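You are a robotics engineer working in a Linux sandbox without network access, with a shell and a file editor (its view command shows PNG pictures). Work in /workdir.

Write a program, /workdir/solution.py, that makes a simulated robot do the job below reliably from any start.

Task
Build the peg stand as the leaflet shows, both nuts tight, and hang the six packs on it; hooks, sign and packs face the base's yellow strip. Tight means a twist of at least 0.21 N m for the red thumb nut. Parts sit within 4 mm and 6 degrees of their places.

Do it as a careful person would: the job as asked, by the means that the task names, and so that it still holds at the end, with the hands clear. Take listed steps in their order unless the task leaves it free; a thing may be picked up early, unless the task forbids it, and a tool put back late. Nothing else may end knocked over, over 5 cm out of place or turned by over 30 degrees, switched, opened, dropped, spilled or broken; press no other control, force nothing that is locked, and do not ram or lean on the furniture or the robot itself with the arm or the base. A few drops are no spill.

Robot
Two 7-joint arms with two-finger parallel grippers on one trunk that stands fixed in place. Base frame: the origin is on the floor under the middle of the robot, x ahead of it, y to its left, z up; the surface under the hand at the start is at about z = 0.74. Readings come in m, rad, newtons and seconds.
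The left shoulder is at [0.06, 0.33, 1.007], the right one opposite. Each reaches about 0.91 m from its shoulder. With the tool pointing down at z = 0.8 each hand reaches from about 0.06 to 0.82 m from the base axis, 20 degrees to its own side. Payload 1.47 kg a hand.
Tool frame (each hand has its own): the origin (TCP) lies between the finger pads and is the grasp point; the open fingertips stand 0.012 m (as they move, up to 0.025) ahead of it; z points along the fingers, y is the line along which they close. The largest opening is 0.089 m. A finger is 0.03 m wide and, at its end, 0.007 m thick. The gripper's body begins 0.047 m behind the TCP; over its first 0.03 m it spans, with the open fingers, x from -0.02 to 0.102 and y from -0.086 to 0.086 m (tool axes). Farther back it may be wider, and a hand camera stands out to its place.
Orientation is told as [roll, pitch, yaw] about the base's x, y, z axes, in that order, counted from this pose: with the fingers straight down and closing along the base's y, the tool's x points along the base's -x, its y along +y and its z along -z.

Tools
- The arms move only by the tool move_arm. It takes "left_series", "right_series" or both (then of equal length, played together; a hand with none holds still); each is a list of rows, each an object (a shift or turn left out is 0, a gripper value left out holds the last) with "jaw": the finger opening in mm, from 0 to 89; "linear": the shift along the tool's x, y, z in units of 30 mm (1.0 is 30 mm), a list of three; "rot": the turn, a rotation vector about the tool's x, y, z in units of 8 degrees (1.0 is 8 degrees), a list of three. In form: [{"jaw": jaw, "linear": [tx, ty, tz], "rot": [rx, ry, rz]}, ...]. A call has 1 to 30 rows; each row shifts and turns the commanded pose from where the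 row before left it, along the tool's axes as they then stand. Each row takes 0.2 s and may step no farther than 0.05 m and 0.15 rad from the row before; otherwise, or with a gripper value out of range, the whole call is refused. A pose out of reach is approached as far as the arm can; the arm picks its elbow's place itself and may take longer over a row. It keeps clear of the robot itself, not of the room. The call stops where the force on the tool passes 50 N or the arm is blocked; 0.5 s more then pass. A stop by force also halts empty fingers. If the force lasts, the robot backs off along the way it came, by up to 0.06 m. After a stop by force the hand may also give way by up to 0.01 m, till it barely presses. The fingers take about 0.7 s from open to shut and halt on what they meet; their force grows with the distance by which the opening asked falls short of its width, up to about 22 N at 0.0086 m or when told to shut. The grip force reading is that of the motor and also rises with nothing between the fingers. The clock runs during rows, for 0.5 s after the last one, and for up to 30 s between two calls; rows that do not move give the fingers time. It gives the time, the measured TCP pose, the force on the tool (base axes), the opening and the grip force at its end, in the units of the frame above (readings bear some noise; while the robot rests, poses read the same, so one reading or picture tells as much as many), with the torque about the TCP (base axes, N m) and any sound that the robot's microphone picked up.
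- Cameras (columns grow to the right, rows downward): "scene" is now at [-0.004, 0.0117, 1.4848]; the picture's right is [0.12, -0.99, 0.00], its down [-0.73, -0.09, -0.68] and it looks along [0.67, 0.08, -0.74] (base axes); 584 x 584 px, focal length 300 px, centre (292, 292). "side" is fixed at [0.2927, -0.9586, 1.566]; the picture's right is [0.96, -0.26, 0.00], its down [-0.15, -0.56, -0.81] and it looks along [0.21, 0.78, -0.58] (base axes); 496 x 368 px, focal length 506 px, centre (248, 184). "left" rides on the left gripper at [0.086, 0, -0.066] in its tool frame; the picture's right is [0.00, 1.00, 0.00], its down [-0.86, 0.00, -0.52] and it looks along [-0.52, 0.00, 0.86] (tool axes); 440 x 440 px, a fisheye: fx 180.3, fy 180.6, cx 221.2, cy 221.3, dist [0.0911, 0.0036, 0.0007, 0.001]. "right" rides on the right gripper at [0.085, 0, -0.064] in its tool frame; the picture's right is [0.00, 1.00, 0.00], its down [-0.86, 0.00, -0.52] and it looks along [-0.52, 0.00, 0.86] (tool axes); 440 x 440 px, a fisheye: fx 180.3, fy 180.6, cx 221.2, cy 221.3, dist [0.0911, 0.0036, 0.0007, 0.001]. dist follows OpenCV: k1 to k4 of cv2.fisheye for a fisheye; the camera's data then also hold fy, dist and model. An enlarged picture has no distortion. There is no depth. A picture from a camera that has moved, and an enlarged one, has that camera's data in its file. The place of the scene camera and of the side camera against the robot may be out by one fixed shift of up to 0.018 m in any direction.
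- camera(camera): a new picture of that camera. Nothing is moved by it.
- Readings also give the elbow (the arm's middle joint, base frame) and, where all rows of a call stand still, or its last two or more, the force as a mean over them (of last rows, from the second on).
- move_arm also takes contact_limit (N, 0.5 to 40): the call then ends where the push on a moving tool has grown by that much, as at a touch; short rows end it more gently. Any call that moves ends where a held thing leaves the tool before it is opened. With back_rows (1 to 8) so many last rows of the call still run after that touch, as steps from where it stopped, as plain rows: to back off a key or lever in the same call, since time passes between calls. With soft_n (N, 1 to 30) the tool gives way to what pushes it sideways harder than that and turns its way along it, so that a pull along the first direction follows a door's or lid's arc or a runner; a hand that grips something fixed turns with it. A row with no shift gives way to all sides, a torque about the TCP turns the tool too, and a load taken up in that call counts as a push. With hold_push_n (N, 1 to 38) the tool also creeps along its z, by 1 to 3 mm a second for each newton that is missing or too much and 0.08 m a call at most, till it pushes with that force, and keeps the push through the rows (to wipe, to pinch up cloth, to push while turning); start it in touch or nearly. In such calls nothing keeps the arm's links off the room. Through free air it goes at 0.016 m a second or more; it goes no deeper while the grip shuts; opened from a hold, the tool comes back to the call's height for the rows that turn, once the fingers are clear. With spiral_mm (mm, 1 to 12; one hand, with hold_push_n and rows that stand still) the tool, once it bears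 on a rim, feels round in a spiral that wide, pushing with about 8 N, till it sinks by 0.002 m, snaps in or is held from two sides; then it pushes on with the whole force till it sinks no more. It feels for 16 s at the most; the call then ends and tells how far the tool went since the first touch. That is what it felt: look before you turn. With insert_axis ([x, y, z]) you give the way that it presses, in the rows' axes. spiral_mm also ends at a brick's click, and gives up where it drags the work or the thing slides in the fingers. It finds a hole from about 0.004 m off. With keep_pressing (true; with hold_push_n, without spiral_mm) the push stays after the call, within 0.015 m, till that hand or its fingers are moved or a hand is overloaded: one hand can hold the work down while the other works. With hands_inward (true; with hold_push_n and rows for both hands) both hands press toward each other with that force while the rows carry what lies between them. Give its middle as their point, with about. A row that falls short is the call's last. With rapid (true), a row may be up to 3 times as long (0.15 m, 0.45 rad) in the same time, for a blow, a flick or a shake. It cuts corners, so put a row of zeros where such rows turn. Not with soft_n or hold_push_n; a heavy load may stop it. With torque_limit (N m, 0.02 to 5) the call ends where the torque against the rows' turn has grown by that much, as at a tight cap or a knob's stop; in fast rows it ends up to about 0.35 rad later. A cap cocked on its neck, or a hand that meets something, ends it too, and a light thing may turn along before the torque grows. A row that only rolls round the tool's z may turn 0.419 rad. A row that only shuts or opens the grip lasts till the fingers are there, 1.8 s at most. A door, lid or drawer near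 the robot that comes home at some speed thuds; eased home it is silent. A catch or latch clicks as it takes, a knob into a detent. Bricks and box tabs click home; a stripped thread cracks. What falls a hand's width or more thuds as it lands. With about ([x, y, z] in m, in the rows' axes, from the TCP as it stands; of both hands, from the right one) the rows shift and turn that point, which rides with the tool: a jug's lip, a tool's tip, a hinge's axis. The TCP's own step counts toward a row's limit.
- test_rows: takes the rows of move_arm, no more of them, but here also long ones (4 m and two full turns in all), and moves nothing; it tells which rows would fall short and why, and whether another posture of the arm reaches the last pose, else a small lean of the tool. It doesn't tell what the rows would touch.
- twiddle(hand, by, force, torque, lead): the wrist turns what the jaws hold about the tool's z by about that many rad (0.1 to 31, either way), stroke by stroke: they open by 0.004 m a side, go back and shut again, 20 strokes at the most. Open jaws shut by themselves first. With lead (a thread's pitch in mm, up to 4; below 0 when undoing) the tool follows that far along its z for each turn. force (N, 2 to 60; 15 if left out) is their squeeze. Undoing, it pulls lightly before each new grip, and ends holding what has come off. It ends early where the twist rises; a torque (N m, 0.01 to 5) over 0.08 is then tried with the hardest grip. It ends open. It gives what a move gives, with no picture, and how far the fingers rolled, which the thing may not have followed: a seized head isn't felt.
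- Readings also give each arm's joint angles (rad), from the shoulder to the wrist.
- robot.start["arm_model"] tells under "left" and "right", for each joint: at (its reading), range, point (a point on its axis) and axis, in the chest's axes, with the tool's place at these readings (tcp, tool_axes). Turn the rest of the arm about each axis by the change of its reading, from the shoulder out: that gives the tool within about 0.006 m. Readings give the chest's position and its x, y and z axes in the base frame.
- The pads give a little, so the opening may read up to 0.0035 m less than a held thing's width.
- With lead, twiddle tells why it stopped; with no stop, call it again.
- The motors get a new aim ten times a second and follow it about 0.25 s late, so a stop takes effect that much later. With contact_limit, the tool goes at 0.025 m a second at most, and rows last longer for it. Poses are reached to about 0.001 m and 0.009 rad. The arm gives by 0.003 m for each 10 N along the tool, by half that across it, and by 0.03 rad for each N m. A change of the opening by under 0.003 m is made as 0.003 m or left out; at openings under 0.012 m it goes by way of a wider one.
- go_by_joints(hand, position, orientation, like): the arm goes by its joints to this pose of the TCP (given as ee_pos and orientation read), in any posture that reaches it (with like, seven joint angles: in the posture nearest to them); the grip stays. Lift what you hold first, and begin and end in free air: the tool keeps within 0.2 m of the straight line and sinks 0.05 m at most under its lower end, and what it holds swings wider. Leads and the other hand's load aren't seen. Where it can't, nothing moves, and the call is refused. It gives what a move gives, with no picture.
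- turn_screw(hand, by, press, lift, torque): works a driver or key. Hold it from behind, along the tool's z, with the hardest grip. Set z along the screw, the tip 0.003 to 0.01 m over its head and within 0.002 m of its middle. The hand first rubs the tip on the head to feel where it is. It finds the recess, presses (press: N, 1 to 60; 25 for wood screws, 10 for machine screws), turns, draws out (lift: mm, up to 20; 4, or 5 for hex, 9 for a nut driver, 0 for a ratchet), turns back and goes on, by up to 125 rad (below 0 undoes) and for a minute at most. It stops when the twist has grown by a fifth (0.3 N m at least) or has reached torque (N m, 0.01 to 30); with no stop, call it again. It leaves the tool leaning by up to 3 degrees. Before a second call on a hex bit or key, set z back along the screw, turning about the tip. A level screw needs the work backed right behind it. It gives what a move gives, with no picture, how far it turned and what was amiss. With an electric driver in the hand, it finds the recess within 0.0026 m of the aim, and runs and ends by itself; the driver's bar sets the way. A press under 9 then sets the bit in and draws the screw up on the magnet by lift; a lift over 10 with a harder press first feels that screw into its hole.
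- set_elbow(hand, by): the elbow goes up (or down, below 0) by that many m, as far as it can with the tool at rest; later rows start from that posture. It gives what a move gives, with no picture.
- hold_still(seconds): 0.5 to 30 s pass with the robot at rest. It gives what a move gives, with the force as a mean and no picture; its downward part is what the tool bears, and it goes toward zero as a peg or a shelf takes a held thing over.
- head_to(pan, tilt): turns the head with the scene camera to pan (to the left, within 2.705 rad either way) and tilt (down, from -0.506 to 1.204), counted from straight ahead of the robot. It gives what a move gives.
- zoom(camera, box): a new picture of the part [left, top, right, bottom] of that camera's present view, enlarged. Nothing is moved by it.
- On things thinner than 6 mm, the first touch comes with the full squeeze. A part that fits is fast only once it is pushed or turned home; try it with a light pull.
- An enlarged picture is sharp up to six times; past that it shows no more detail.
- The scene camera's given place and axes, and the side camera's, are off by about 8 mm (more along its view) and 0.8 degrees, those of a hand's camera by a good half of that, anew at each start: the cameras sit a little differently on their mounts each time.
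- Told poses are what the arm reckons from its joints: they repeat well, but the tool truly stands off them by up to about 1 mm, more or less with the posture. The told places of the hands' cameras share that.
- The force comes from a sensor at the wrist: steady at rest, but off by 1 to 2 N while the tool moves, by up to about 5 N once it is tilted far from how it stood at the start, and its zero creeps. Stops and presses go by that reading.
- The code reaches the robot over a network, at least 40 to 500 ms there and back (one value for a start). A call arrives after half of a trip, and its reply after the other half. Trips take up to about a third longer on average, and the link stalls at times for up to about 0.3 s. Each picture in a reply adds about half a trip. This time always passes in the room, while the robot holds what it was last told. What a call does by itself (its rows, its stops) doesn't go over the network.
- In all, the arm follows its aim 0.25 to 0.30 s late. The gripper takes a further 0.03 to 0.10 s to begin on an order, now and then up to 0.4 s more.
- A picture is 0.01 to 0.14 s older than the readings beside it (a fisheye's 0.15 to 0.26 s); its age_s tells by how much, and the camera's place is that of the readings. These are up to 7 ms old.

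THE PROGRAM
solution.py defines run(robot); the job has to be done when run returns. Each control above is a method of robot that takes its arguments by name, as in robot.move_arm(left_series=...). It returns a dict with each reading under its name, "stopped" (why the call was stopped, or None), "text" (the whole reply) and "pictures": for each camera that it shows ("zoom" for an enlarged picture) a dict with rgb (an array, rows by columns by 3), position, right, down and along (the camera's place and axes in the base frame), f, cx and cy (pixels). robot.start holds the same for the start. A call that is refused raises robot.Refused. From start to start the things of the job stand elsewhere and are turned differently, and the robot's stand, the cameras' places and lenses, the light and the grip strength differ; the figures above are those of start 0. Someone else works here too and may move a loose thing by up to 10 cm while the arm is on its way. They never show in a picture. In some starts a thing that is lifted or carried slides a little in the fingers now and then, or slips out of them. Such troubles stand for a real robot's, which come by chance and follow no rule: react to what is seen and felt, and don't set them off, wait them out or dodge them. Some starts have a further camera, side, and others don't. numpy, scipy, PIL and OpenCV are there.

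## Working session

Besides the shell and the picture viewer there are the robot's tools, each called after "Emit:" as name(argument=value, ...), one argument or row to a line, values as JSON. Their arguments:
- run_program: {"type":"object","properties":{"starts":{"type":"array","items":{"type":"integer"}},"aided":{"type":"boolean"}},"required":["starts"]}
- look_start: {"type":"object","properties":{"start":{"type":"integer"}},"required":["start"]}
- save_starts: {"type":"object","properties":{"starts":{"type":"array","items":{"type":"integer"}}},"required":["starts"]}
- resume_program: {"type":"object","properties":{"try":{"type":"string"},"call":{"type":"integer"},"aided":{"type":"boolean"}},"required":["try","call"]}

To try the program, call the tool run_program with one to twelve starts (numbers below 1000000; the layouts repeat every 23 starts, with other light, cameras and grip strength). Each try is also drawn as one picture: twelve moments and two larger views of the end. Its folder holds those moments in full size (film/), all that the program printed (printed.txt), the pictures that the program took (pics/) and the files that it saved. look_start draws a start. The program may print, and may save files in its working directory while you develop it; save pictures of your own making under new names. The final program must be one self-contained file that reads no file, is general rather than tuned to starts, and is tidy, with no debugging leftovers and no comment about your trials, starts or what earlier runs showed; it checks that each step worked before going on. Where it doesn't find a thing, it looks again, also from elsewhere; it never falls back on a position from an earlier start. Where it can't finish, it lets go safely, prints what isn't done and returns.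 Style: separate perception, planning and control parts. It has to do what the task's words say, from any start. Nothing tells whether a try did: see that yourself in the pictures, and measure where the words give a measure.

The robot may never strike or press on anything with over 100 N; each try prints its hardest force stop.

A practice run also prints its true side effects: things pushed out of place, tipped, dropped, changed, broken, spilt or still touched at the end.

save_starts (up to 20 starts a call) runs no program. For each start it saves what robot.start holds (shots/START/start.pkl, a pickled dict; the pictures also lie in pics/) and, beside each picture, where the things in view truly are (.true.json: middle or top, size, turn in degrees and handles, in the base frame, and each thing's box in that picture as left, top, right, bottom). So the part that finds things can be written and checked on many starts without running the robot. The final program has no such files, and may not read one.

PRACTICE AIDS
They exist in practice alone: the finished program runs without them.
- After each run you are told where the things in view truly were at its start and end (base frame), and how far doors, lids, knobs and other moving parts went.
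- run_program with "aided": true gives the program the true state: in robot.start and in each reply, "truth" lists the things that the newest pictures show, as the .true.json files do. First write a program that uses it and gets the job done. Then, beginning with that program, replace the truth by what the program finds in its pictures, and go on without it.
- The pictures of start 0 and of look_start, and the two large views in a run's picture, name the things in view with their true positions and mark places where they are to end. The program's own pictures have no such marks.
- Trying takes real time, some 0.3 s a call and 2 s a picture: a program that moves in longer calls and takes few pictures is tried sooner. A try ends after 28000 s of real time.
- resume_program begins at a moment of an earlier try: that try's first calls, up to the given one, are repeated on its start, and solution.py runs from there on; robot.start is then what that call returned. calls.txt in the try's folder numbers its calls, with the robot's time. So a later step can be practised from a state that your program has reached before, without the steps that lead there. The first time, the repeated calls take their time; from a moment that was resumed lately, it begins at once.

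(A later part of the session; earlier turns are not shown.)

```bash
cd /workdir && ls && wc -l src/*.py
```

```text
build.sh
dev
mk.sh
mont.py
pics
runs
shots
solution.py
src
start0
  275 src/a_geometry.py
  258 src/b_parts.py
  348 src/c_vision.py
  181 src/d_world.py
  149 src/e_observer.py
  383 src/f_planning.py
  152 src/g_control.py
  262 src/h_job.py
 2008 total
```

```bash
cd /workdir && cat src/a_*.py src/b_*.py
```

```text
"""Builds the peg stand from its leaflet and hangs the six packs on it.

Layout: geometry and part models, perception, planning, control, and the job itself.
Part frames: x to the right as seen from the front, y to the back, z up.
"""
import collections
import contextlib
import functools
import itertools
import math

import cv2
import numpy as np
from scipy.spatial.transform import Rotation

# ---------------------------------------------------------------------------
# Geometry
# ---------------------------------------------------------------------------

MM = 0.001
DEG = math.pi / 180
EX, EY, EZ = np.eye(3)
FINGERS_DOWN = np.diag([-1.0, 1.0, -1.0])


def unit(v):
    return np.asarray(v, float) / np.linalg.norm(v)


def turn(rotvec):
    return Rotation.from_rotvec(rotvec).as_matrix()


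def rotvec(matrix):
    return Rotation.from_matrix(matrix[:3, :3]).as_rotvec()


def frame(position=(0, 0, 0), axes=None):
    pose = np.eye(4)
    pose[:3, 3] = position
    if axes is not None:
        pose[:3, :3] = axes
    return pose


def flat(x, y, z, yaw=0.0):
    return frame((x, y, z), turn(yaw * EZ))


def mm(x=0.0, y=0.0, z=0.0):
    return frame((x * MM, y * MM, z * MM))


def spin(axis, angle):
    return frame(axes=turn(np.asarray(axis, float) * angle))


def inverse(pose):
    return frame(-pose[:3, :3].T @ pose[:3, 3], pose[:3, :3].T)


def apply(pose, points):
    return np.asarray(points, float) @ pose[:3, :3].T + pose[:3, 3]


def moved(poses, offset):
    """The poses shifted by an offset in base axes."""
    poses = np.array(poses)
    poses[..., :3, 3] += offset
    return poses


def raised(pose, height):
    return moved(pose, height * EZ)


def nudged(pose, twist):
    """The pose shifted and turned by a twist in its own axes."""
    return pose @ frame(twist[:3], turn(twist[3:]))


def twist_between(a, b):
    step = inverse(a) @ b
    return np.r_[step[:3, 3], rotvec(step)]


def gap(a, b):
    """Distance and angle between two poses."""
    twist = twist_between(a, b)
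    return np.linalg.norm(twist[:3]), np.linalg.norm(twist[3:])


def blend(a, b, share):
    return frame(a[:3, 3] + share * (b[:3, 3] - a[:3, 3]),
                 a[:3, :3] @ turn(share * twist_between(a, b)[3:]))


def yaw_of(pose):
    return math.atan2(pose[1, 0], pose[0, 0])


def lean_of(pose):
    return math.acos(np.clip(pose[2, 2], -1, 1))


def wrap(angle):
    return (angle + math.pi) % (2 * math.pi) - math.pi


def tool_axes(yaw=0.0, pitch=0.0, roll=0.0):
    """Fingers down at this yaw; a positive pitch points them away from the hand camera's side."""
    return turn(yaw * EZ) @ turn(-pitch * EY) @ turn(roll * EX) @ FINGERS_DOWN


def separation(poses, boxes, bodies, far=0.03):
    """For each pose, how far the boxes that it carries stay from the bodies (at most `far`)."""
    poses = np.reshape(poses, (-1, 4, 4))
    least = np.full(len(poses), far)
    if not bodies:
        return least
    axes_b = np.concatenate([np.broadcast_to(b.pose[:3, :3], (len(b.shape.solids), 3, 3)) for b in bodies])
    centre_b = np.concatenate([apply(b.pose, b.shape.solids.mean(1)) for b in bodies])
    half_b = np.concatenate([np.ptp(b.shape.solids, axis=1) / 2 for b in bodies])
    extent_b = np.einsum('mij,mj->mi', np.abs(axes_b), half_b)
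    half_a = np.ptp(boxes, axis=1) / 2
    for first in range(0, len(poses), 500):
        axes_a = poses[first:first + 500, :3, :3]
        centre_a = np.einsum('pij,kj->pki', axes_a, boxes.mean(1)) + poses[first:first + 500, None, :3, 3]
        extent_a = np.einsum('pij,kj->pki', np.abs(axes_a), half_a) + far
        near = np.flatnonzero(np.all((centre_b - extent_b < (centre_a + extent_a).max((0, 1)))
                                     & (centre_b + extent_b > (centre_a - extent_a).min((0, 1))), 1))
        p, k, m = np.nonzero(np.all(np.abs(centre_a[:, :, None] - centre_b[near])
                                    < extent_a[:, :, None] + extent_b[near], -1))
        m = near[m]
        between = np.einsum('nij,ni->nj', axes_a[p], centre_b[m] - centre_a[p, k])
        sides_b = np.einsum('nij,nik->nkj', axes_a[p], axes_b[m])
        crossed = np.cross(np.eye(3)[:, None], sides_b[:, None]).reshape(-1, 9, 3)
        lines = np.concatenate([np.broadcast_to(np.eye(3), sides_b.shape), sides_b, crossed], 1)
        length = np.linalg.norm(lines, axis=2)
        apart = (np.abs(lines @ between[..., None]) - np.abs(lines) @ half_a[k, :, None]
                 - np.abs(lines @ sides_b.swapaxes(1, 2)) @ half_b[m, :, None])[..., 0]
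        np.minimum.at(least, first + p, np.where(length > 0.01, apart / (length + 1e-9), -1.0).max(1))
    return least


Mark = collections.namedtuple('Mark', 'colour point weight face other_face')


class Shape:
    """A thing's solid boxes, points on its edges and coloured marks. Given in mm, kept in m."""

    def __init__(self, kind, colour=None, folds=1, pitch=2.0):
        self.kind, self.colour, self.folds, self.pitch = kind, colour, folds, pitch
        self.points = np.zeros((0, 3))
        self.tangents = np.zeros((0, 3))
        self.radii = np.zeros(0)
        self.solids = np.zeros((0, 2, 3))
        self.marks = []
        self.rests, self.leans, self.rockings, self.grips = [np.eye(4)], [], [], []

    def middle(self):
        return (self.solids[:, 0].min(0) + self.solids[:, 1].max(0)) / 2

    def radius(self):
        return np.linalg.norm(self.solids[:, 1].max(0) - self.middle)

    def corners(self):
        picks = np.array(list(itertools.product((0, 1), repeat=3)))
        return self.solids[:, picks, range(3)].reshape(-1, 3)

    def _add(self, points, tangents, radii=0.0):
        self.points = np.vstack([self.points, points * MM])
        self.tangents = np.vstack([self.tangents, np.broadcast_to(tangents, points.shape)])
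        self.radii = np.r_[self.radii, np.broadcast_to(radii, len(points)) * MM]

    def line(self, a, b, radius=0.0):
        a, b = np.array(a, float), np.array(b, float)
        length = np.linalg.norm(b - a)
        if length > 4.3:
            count = int(np.clip(length / self.pitch + 0.3, 2, 40))
            along = np.linspace(1.2 / length, 1 - 1.2 / length, count)
            self._add(a + along[:, None] * (b - a), unit(b - a), radius)

    def rectangle(self, xs, ys, z):
        corners = [(xs[i], ys[j], z) for i, j in ((0, 0), (1, 0), (1, 1), (0, 1), (0, 0))]
        for a, b in zip(corners, corners[1:]):
            self.line(a, b)

    def rod(self, a, b, radius):
        for side in (-radius, radius):
            self.line(a, b, side)

    def circle(self, centre, axis, radius, count=24):
        u = unit(np.cross(axis, EX if abs(axis[0]) < 0.9 else EY))
        v = np.cross(unit(axis), u)
        angle = np.arange(count)[:, None] * 2 * math.pi / count
        self._add(centre + radius * (np.cos(angle) * u + np.sin(angle) * v),
                  np.cos(angle) * v - np.sin(angle) * u)

    def solid(self, xs, ys, zs):
        self.solids = np.vstack([self.solids, [np.sort([xs, ys, zs]).T * MM]])

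    def box(self, xs, ys, zs, foot=True):
        self.solid(xs, ys, zs)
        for z in zs if foot else zs[1:]:
            self.rectangle(xs, ys, z)
        for x, y in itertools.product(xs, ys):
            self.line((x, y, zs[0]), (x, y, zs[1]))

    def mark(self, colour, points, weight=1.0, face=(0, 0, 0), other_face=(0, 0, 0)):
        """Points that show a colour (or, with a negative weight, do not).

        With faces given they count only where just one of the two is turned to the camera.
        """
        points = np.reshape(list(points), (-1, 3))
        self.marks += [Mark(colour, p * MM, weight / len(points), face, other_face) for p in points]

    def paint(self, colour, xs, ys, zs, weight=1.0, halo=4.0):
        """Marks a box as coloured, and the space just beyond its silhouette as not."""
        spans = np.array([xs, ys, zs], float)
        inner = [np.linspace(a + 2, b - 2, int(np.clip((b - a) / 20 + 1.5, 2, 6))) if b - a > 6
                 else [(a + b) / 2] for a, b in spans]
        self.mark(colour, itertools.product(*inner), weight)
        for i, j in itertools.combinations(range(3), 2) if halo else ():
            for a, b in itertools.product((-1, 1), repeat=2):
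                places = list(inner)
                places[i], places[j] = [spans[i, max(a, 0)] + a * halo], [spans[j, max(b, 0)] + b * halo]
                self.mark(colour, itertools.product(*places), -weight * len(inner[3 - i - j]) / 20,
                          a * np.eye(3)[i], b * np.eye(3)[j])

    def lying(self, *turns):
        """Its poses when it lies turned like this on a level surface, over the origin."""
        return [moved(pose, -np.r_[apply(pose, self.middle)[:2], apply(pose, self.corners())[:, 2].min()])
                for pose in turns]

    def include(self, other, offset):
        """Adds another shape at an offset (m)."""
        self.points = np.vstack([self.points, other.points + offset])
        self.tangents = np.vstack([self.tangents, other.tangents])
        self.radii = np.r_[self.radii, other.radii]
        self.solids = np.vstack([self.solids, other.solids + offset])
        self.marks += [mark._replace(point=mark.point + offset) for mark in other.marks]

    def twins(self, pose):
        """The poses in which it looks the same as in this one."""
        if self.folds > 4 and lean_of(pose) > 8 * DEG:
            pose = pose @ spin(EZ, math.atan2(pose[2, 1], pose[2, 0]))
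        return np.array([pose @ spin(EZ, 2 * math.pi * k / self.folds) for k in range(self.folds)])


class Body:
    """A shape at a pose in the base frame; `slot` is its place in the stand once it is mounted."""

    def __init__(self, shape, pose=None):
        self.shape, self.kind, self.pose, self.slot = shape, shape.kind, pose, None

    def at(self, pose):
        return Body(self.shape, pose)

    @property
    def position(self):
        return self.pose[:3, 3]

    @property
    def middle(self):
        return apply(self.pose, self.shape.middle)

    @property
    def corners(self):
        return apply(self.pose, self.shape.corners())

    def clearance(self, bodies, far=0.03):
        return separation(self.pose, self.shape.solids, bodies, far)[0]


# ---------------------------------------------------------------------------
# Models of the parts, the fixtures and the hand (mm)
# ---------------------------------------------------------------------------

TABLE_Z = 0.74
UP = np.eye(4)
COLOURS = ('green', 'pink', 'blue')
STUD_X, HOOK_X, PACK_Y = (-130, 130), (-80, 0, 80), (-27, -51.7)
FRAME_Y, SOCKET_FLOOR, POST_TOP, BAR_TOP, RAIL_TOP, STUD_TIP = 40, 10, 155, 171, 179, 191
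PACK_HOLE, ROD_Z = 94, -14
TRAY_PLACES = list(itertools.product((-45, 45), (-65, 0, 65)))


def fingertip(opening):
    """How far the fingertips stand ahead of the TCP (mm) at an opening (mm)."""
    return math.sqrt(52 ** 2 - (opening / 2 - 10) ** 2) - 26.8


@functools.lru_cache(None)
def hand_shape(opening, pad=0.0, whole=True):
    """The gripper in its tool frame, grown by `pad` except round the fingers; fingers alone unless `whole`."""
    shape, inner, tip = Shape('hand'), opening / 2, fingertip(opening)
    for side in (-1, 1):
        shape.solid((-15, 15), (side * inner, side * (inner + 7)), (tip - 10, tip))
        shape.solid((-15, 15), (side * inner, side * (inner + 14)), (tip - 40, tip - 10))
        shape.solid((-15, 15), (side * (inner + 3), side * (inner + 18)), (tip - 55, tip - 40))
        shape.solid((-8, 8), (side * (inner + 10), side * (inner + 32 + pad)), (-47, tip - 45))
        shape.solid((-8, 8), (side * 20, side * (min(inner + 50, 88) + pad)), (-80, tip - 58))
    body = (((-24, 24), 52, (-80, -47)), ((-38, 38), 52, (-150, -80)), ((-58, -30), 20, (-140, -85)),
            ((-46, 46), 46, (-290, -150)), ((38, 80), 8, (-130, -85)), ((75, 110), 14, (-98, -62)))
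    for xs, y, zs in body if whole else body[:1]:
        shape.solid((xs[0] - pad, xs[1] + pad), (-y - pad, y + pad), (zs[0] - pad, zs[1] + pad))
    return shape


def block(kind, xs, ys, zs):
    shape = Shape(kind)
    shape.solid(xs, ys, zs)
    return shape


Grip = collections.namedtuple('Grip', 'pose width opening squeeze cost')


def add_grips(shape, point, across, width, gap, pitches, overlaps, offsets=(0,), squeeze=0.0, cost=0.0):
    """Grips that close along `across` on a point, the fingers pitched about that line (mm, degrees).

    The fingertips pass the point by an overlap, and the pads' middles lie beside it by an offset.
    """
    for side, pitch, overlap, offset in itertools.product((1, -1), pitches, overlaps, offsets):
        z = turn(across * pitch * DEG) @ -EZ
        x = np.cross(across, z)
        position = point - z * (fingertip(width) - overlap) + x * offset
        pose = frame(position * MM, np.column_stack([side * x, side * across, z]))
        if separation(pose, hand_shape(width + 1).solids, [Body(shape, UP)])[0] > -0.2 * MM:
            weakness = abs(offset) / 20 + (max(overlaps) - overlap) / 12
            shape.grips.append(Grip(pose, width, width + 2 * gap, squeeze, cost + weakness))


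def base_shape():
    shape = Shape('base', 'black')
    shape.box((-150, 150), (-70, 70), (0, SOCKET_FLOOR), foot=False)
    shape.rectangle((-130, 130), (-64, -46), 10.5)
    for x in STUD_X:
        shape.box((x - 12.1, x + 12.1), (FRAME_Y - 12.1, FRAME_Y + 12.1), (SOCKET_FLOOR, 44), foot=False)
        shape.rectangle((x - 8.35, x + 8.35), (FRAME_Y - 8.35, FRAME_Y + 8.35), 44)
    shape.paint('black', (-150, 150), (-70, 70), (5, 10))
    shape.mark('yellow', itertools.product((-124, -105, -90, 90, 105, 124), (-55,), (10,)), 1.2)
    for x, across in itertools.product(STUD_X, (EX, EY)):
        add_grips(shape, (x, FRAME_Y, 32), across, 24.2, 9, range(-45, 46, 15), (12,))
    return shape


def post_shape():
    shape = Shape('post', 'white', folds=4)
    shape.box((-8, 8), (-8, 8), (0, 145))
    shape.rod((0, 0, 145), (0, 0, 180), 2.9)
    shape.solid((-2.2, 2.2), (-2.2, 2.2), (145, 181))
    shape.paint('white', (-8, 8), (-8, 8), (0, 145))
    shape.rests = shape.lying(UP, spin(EY, 90 * DEG))
    add_grips(shape, (0, 0, 128), EY, 16.1, 11, range(0, 51, 10), (12,))
    add_grips(shape, (0, 0, 110), EY, 16.1, 11, (60, 70), (1, -1), (0,), cost=0.5)
    return shape


def bar_shape():
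    shape = Shape('bar', 'white', folds=2)
    shape.box((-145, 145), (-10, 10), (0, 16))
    for x in STUD_X:
        shape.circle((x, 0, 16), EZ, 3.75)
    for x, side in itertools.product(HOOK_X, (-1, 1)):
        shape.box((x + side * 10.7, x + side * 14.3), (-12.4, 12.4), (0, 15.9))
    shape.paint('white', (-145, 145), (-10, 10), (0, 16), halo=5)
    shape.mark('white', [(x, 0, 16) for x in STUD_X], -0.3)
    shape.rests = shape.lying(UP, spin(EX, 90 * DEG))
    for pitch, overlap in ((0, 6.3), (10, 3.8), (20, 1.4)):
        add_grips(shape, (0, 0, 8), EY, 24.7, 8, {pitch, -pitch}, (overlap,), cost=pitch / 25)
    return shape


def sign_shape():
    shape = Shape('sign', 'yellow')
    shape.box((-145, 145), (-10, 10), (4, 8))
    shape.box((-85, 85), (-1.5, 1.5), (8, 53), foot=False)
    for side in (-1, 1):
        shape.circle((side * 130, 0, 8), EZ, 3.85)
        shape.box((side * 115, side * 145), (-10, 10), (0, 4))
    shape.paint('yellow', (-145, 145), (-10, 10), (3, 8))
    shape.paint('yellow', (-85, 85), (-1.5, 1.5), (44, 53), 0.6)
    tag = list(itertools.product((44, 58, 72), (0,), (20, 29, 38)))
    shape.mark('red', [(x, 0, 40) for x in (44, 58, 72)], 0.3, face=-EY)
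    shape.mark('yellow', tag, -0.5, face=-EY)
    shape.mark('yellow', [(-x, y, z) for x, y, z in tag], 0.6, face=EY)
    shape.rests = shape.lying(UP, spin(EX, 100.7 * DEG), spin(EX, -100.7 * DEG))
    shape.rockings = [mm(z=36.5) @ spin(EX, angle * DEG) @ mm(z=-34) for angle in (-18, -10, 10, 18)]
    add_grips(shape, (0, 0, 28), EY, 2.9, 14, range(-30, 31, 10), (12,))
    return shape


def hook_shape():
    shape = Shape('hook', 'steel', pitch=1.5)
    shape.box((-10, 10), (-13.2, 13.2), (0, 2), foot=False)
    shape.box((-10, 10), (-13.2, -10.6), (-17, 0))
    shape.box((-10, 10), (10.6, 13.2), (-12, 0))
    shape.rod((0, -13.2, ROD_Z), (0, -63, ROD_Z), 2)
    shape.rod((0, -63, ROD_Z), (0, -73, -9), 2)
    shape.solid((-1.6, 1.6), (-65, -13.2), (ROD_Z - 1.6, ROD_Z + 1.6))
    shape.solid((-1.6, 1.6), (-74.5, -68), (-12, -8))
    shape.rests = shape.lying(spin(EX, -12 * DEG), spin(EY, 90 * DEG), spin(EY, -90 * DEG), spin(EY, 180 * DEG))
    add_grips(shape, (0, 0, -3), EY, 26.4, 8, range(-40, 41, 10), (5,))
    return shape


def nut_shape():
    shape = Shape('nut', 'red', folds=16)
    for z, radius in ((5, 13.6), (16, 13.6), (0, 7), (16, 3.2), (0, 3.2)):
        shape.circle((0, 0, z), EZ, radius, int(10 + 2.2 * radius))
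    for a, b in ((9.5, 9.5), (13, 3), (3, 13)):
        shape.solid((-a, a), (-b, b), (5, 16))
    shape.solid((-4.8, 4.8), (-4.8, 4.8), (0, 5))
    for way in (turn(k * 45 * DEG * EZ) @ EX for k in range(8)):
        shape.mark('red', [11 * way + 7 * EZ, 11 * way + 14 * EZ])
        shape.mark('red', [6 * way + 16 * EZ], face=EZ)
        shape.mark('red', [5 * way], -1, face=-EZ)
        shape.mark('red', [16.5 * way + 18 * EZ], -1, way, EZ)
        shape.mark('red', [16.5 * way + 3 * EZ], -1, way, -EZ)
    shape.rests = shape.lying(UP, spin(EY, 90 * DEG), spin(EY, 180 * DEG))
    shape.leans = shape.lying(*(spin(EY, lean * DEG) for lean in (22, 40, 58, 122, 140, 158)))
    add_grips(shape, (0, 0, 10.5), EY, 28.1, 7, (0,), (7.5,))
    add_grips(shape, (0, 0, 10.5), EY, 28.1, 6, range(0, 106, 15), (7, 4), (0, -5, 5, -10, 10), cost=0.2)
    add_grips(shape, (0, 0, 7.5), EY, 28.1, 6, (120, 135, 150, 180), (4,), (0, -5, 5, -10, 10), cost=0.5)
    return shape


def pack_shape(colour):
    shape = Shape('pack', colour, pitch=3)
    shape.box((-28, 28), (-11, 11), (0, 77))
    shape.box((-28, 28), (-1.5, 1.5), (77, 108), foot=False)
    for y in (-1.5, 1.5):
        shape.circle((0, y, PACK_HOLE), EY, 5.5)
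    shape.paint(colour, (-28, 28), (-1.5, 1.5), (72, 108))
    shape.mark(colour, itertools.product((-20, 0, 20), (-7, 7), (77,)), 0.4)
    for side in (-1, 1):
        shape.mark(colour, itertools.product((side * 28,), (-5, 5), (35, 50, 68)), 0.4, face=side * EX)
    shape.mark('tinted', itertools.product((-23, -15, 15, 23), (-11,), (42, 54, 71)), 0.5, face=-EY)
    shape.mark('tinted', itertools.product((-23, -15, 15, 23), (11,), (42, 54, 71)), -1.2, face=EY)
    shape.rests = shape.lying(UP, *(spin(axis, side * 90 * DEG) for axis in (EX, EY) for side in (-1, 1)))
    add_grips(shape, (0, 0.5, 75), EX, 55.1, 6, (-25, -15, 0, 8, 15, 25, 35), (9,), (0, -4, 4, -8, 8), squeeze=52.6)
    return shape


def board_shape():
    shape = Shape('board', 'wood', pitch=4)
    shape.box((-95, 95), (-150, 110), (0, 12), foot=False)
    shape.box((-90, 90), (-10, 10), (12, 43), foot=False)
    for x in (-45, 45):
        shape.box((x - 14.5, x + 14.5), (65.5, 94.5), (12, 34), foot=False)
    shape.paint('wood', (-95, 95), (-150, 110), (0, 12))
    return shape


def tray_shape():
    shape = Shape('tray', 'wood', folds=2, pitch=4)
    shape.solid((-93, 93), (-98, 98), (0, 4))
    for side in (-1, 1):
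        shape.box((side * 88, side * 93), (-98, 98), (0, 25), foot=False)
        shape.box((-93, 93), (side * 93, side * 98), (0, 25), foot=False)
        for along in np.linspace(-85, 85, 6):
            for x, y, face in ((side * 91, along, side * EX), (along, side * 96, side * EY)):
                shape.mark('wood', [(x, y, 19)], 1 / 24)
                shape.mark('wood', [(x, y, 29) + 6 * face], -1 / 24, face, EZ)
                shape.mark('wood', [(x, y, -4) + 6 * face], -1 / 24, face, -EZ)
    shape.mark('goods', [(x + side * 16, y, 90) for x, y in TRAY_PLACES for side in (-1, 1)], 0.6)
    return shape


def leaflet_shape():
    shape = Shape('leaflet', 'white', pitch=8)
    shape.box((-211, 211), (0, 4), (0, 300))
    shape.mark('white', itertools.product((-200, -160, -35, 10, 195), (0,), (12, 45, 80)))
    shape.mark('white', itertools.product((-222, 222), (0,), (15, 45)), -0.5)
    shape.mark('white', itertools.product((-180, -60, 60, 180), (0,), (-12,)), -0.5)
    shape.mark('black', itertools.product((38, 165), (0,), (35, 50)), 0.6)
    shape.mark('yellow', itertools.product((60, 140), (0,), (19, 66)), 0.3)
    shape.rests = [spin(EX, -30 * DEG)]
    return shape


SHAPES = {shape.kind: shape for shape in (
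    base_shape(), post_shape(), bar_shape(), sign_shape(), hook_shape(), nut_shape(),
    board_shape(), tray_shape(), leaflet_shape())}
PACKS = {colour: pack_shape(colour) for colour in COLOURS}
TABLE = Body(block('table', (-500, 2000), (-2000, 2000), (-200, 0)), flat(0, 0, TABLE_Z))


class Slot:
    """A part's place in the stand.

    `pose` is given in the base's frame. `hosts` are the slots that carry it, and `seat` is their joint
    shape in this slot's frame. `entry` is the way in, `mouth` the height (mm) at which the part could
    first touch, and `foci` are the points (mm) to look at, all in the slot's frame.
    """

    def __init__(self, name, shape, place, hosts=(), mouth=0.0, foci=((0, 0, 0),), entry=None):
        self.name, self.shape, self.pose, self.hosts = name, shape, mm(*place), hosts
        self.mouth, self.foci = mouth * MM, np.array(foci) * MM
        self.entry = [mm(z=mouth + 10)] if entry is None else entry
        self.seat = Shape('seat')
        for host in hosts:
            self.seat.include(host.shape, host.pose[:3, 3] - self.pose[:3, 3])


def leaflet_steps():
    """The slots in the leaflet's order."""
    sides = ('left', 'right')
    base = Slot('base', SHAPES['base'], (0, 0, 0))
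    posts = [Slot(f'{side} post', SHAPES['post'], (x, FRAME_Y, SOCKET_FLOOR), [base], 34, [(0, 0, 35)])
             for side, x in zip(sides, STUD_X)]
    bar = Slot('cross bar', SHAPES['bar'], (0, FRAME_Y, POST_TOP), posts, STUD_TIP - POST_TOP,
               [(x, 0, 40) for x in STUD_X])
    hooks = [Slot(f'hook for the {colour} packs', SHAPES['hook'], (x, FRAME_Y, BAR_TOP), [bar], 17, [(0, -10, 5)])
             for colour, x in zip(COLOURS, HOOK_X)]
    sign = Slot('sign', SHAPES['sign'], (0, FRAME_Y, BAR_TOP), posts, STUD_TIP - BAR_TOP,
                [(x, 0, 22) for x in STUD_X])
    nuts = [Slot(f'{side} nut', SHAPES['nut'], (x, FRAME_Y, RAIL_TOP), [post], STUD_TIP - RAIL_TOP, [(0, 0, 15)])
            for side, x, post in zip(sides, STUD_X, posts)]
    packs = []
    for (row, y), (colour, x, hook) in itertools.product(zip(('rear', 'front'), PACK_Y), zip(COLOURS, HOOK_X, hooks)):
        hole_z = ROD_Z - 3.5
        way = ((-95, -30), (-86, -9), (-73, -9), (-63, ROD_Z), (y, ROD_Z))
        packs.append(Slot(f'{row} {colour} pack', PACKS[colour], (x, FRAME_Y + y, BAR_TOP + hole_z - PACK_HOLE), [hook],
                          foci=[(0, -70 - y, PACK_HOLE)], entry=[mm(0, a - y, b - hole_z) for a, b in way]))
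    return [base, *posts, bar, *hooks, sign, *nuts, *packs]


STEPS = leaflet_steps()
```

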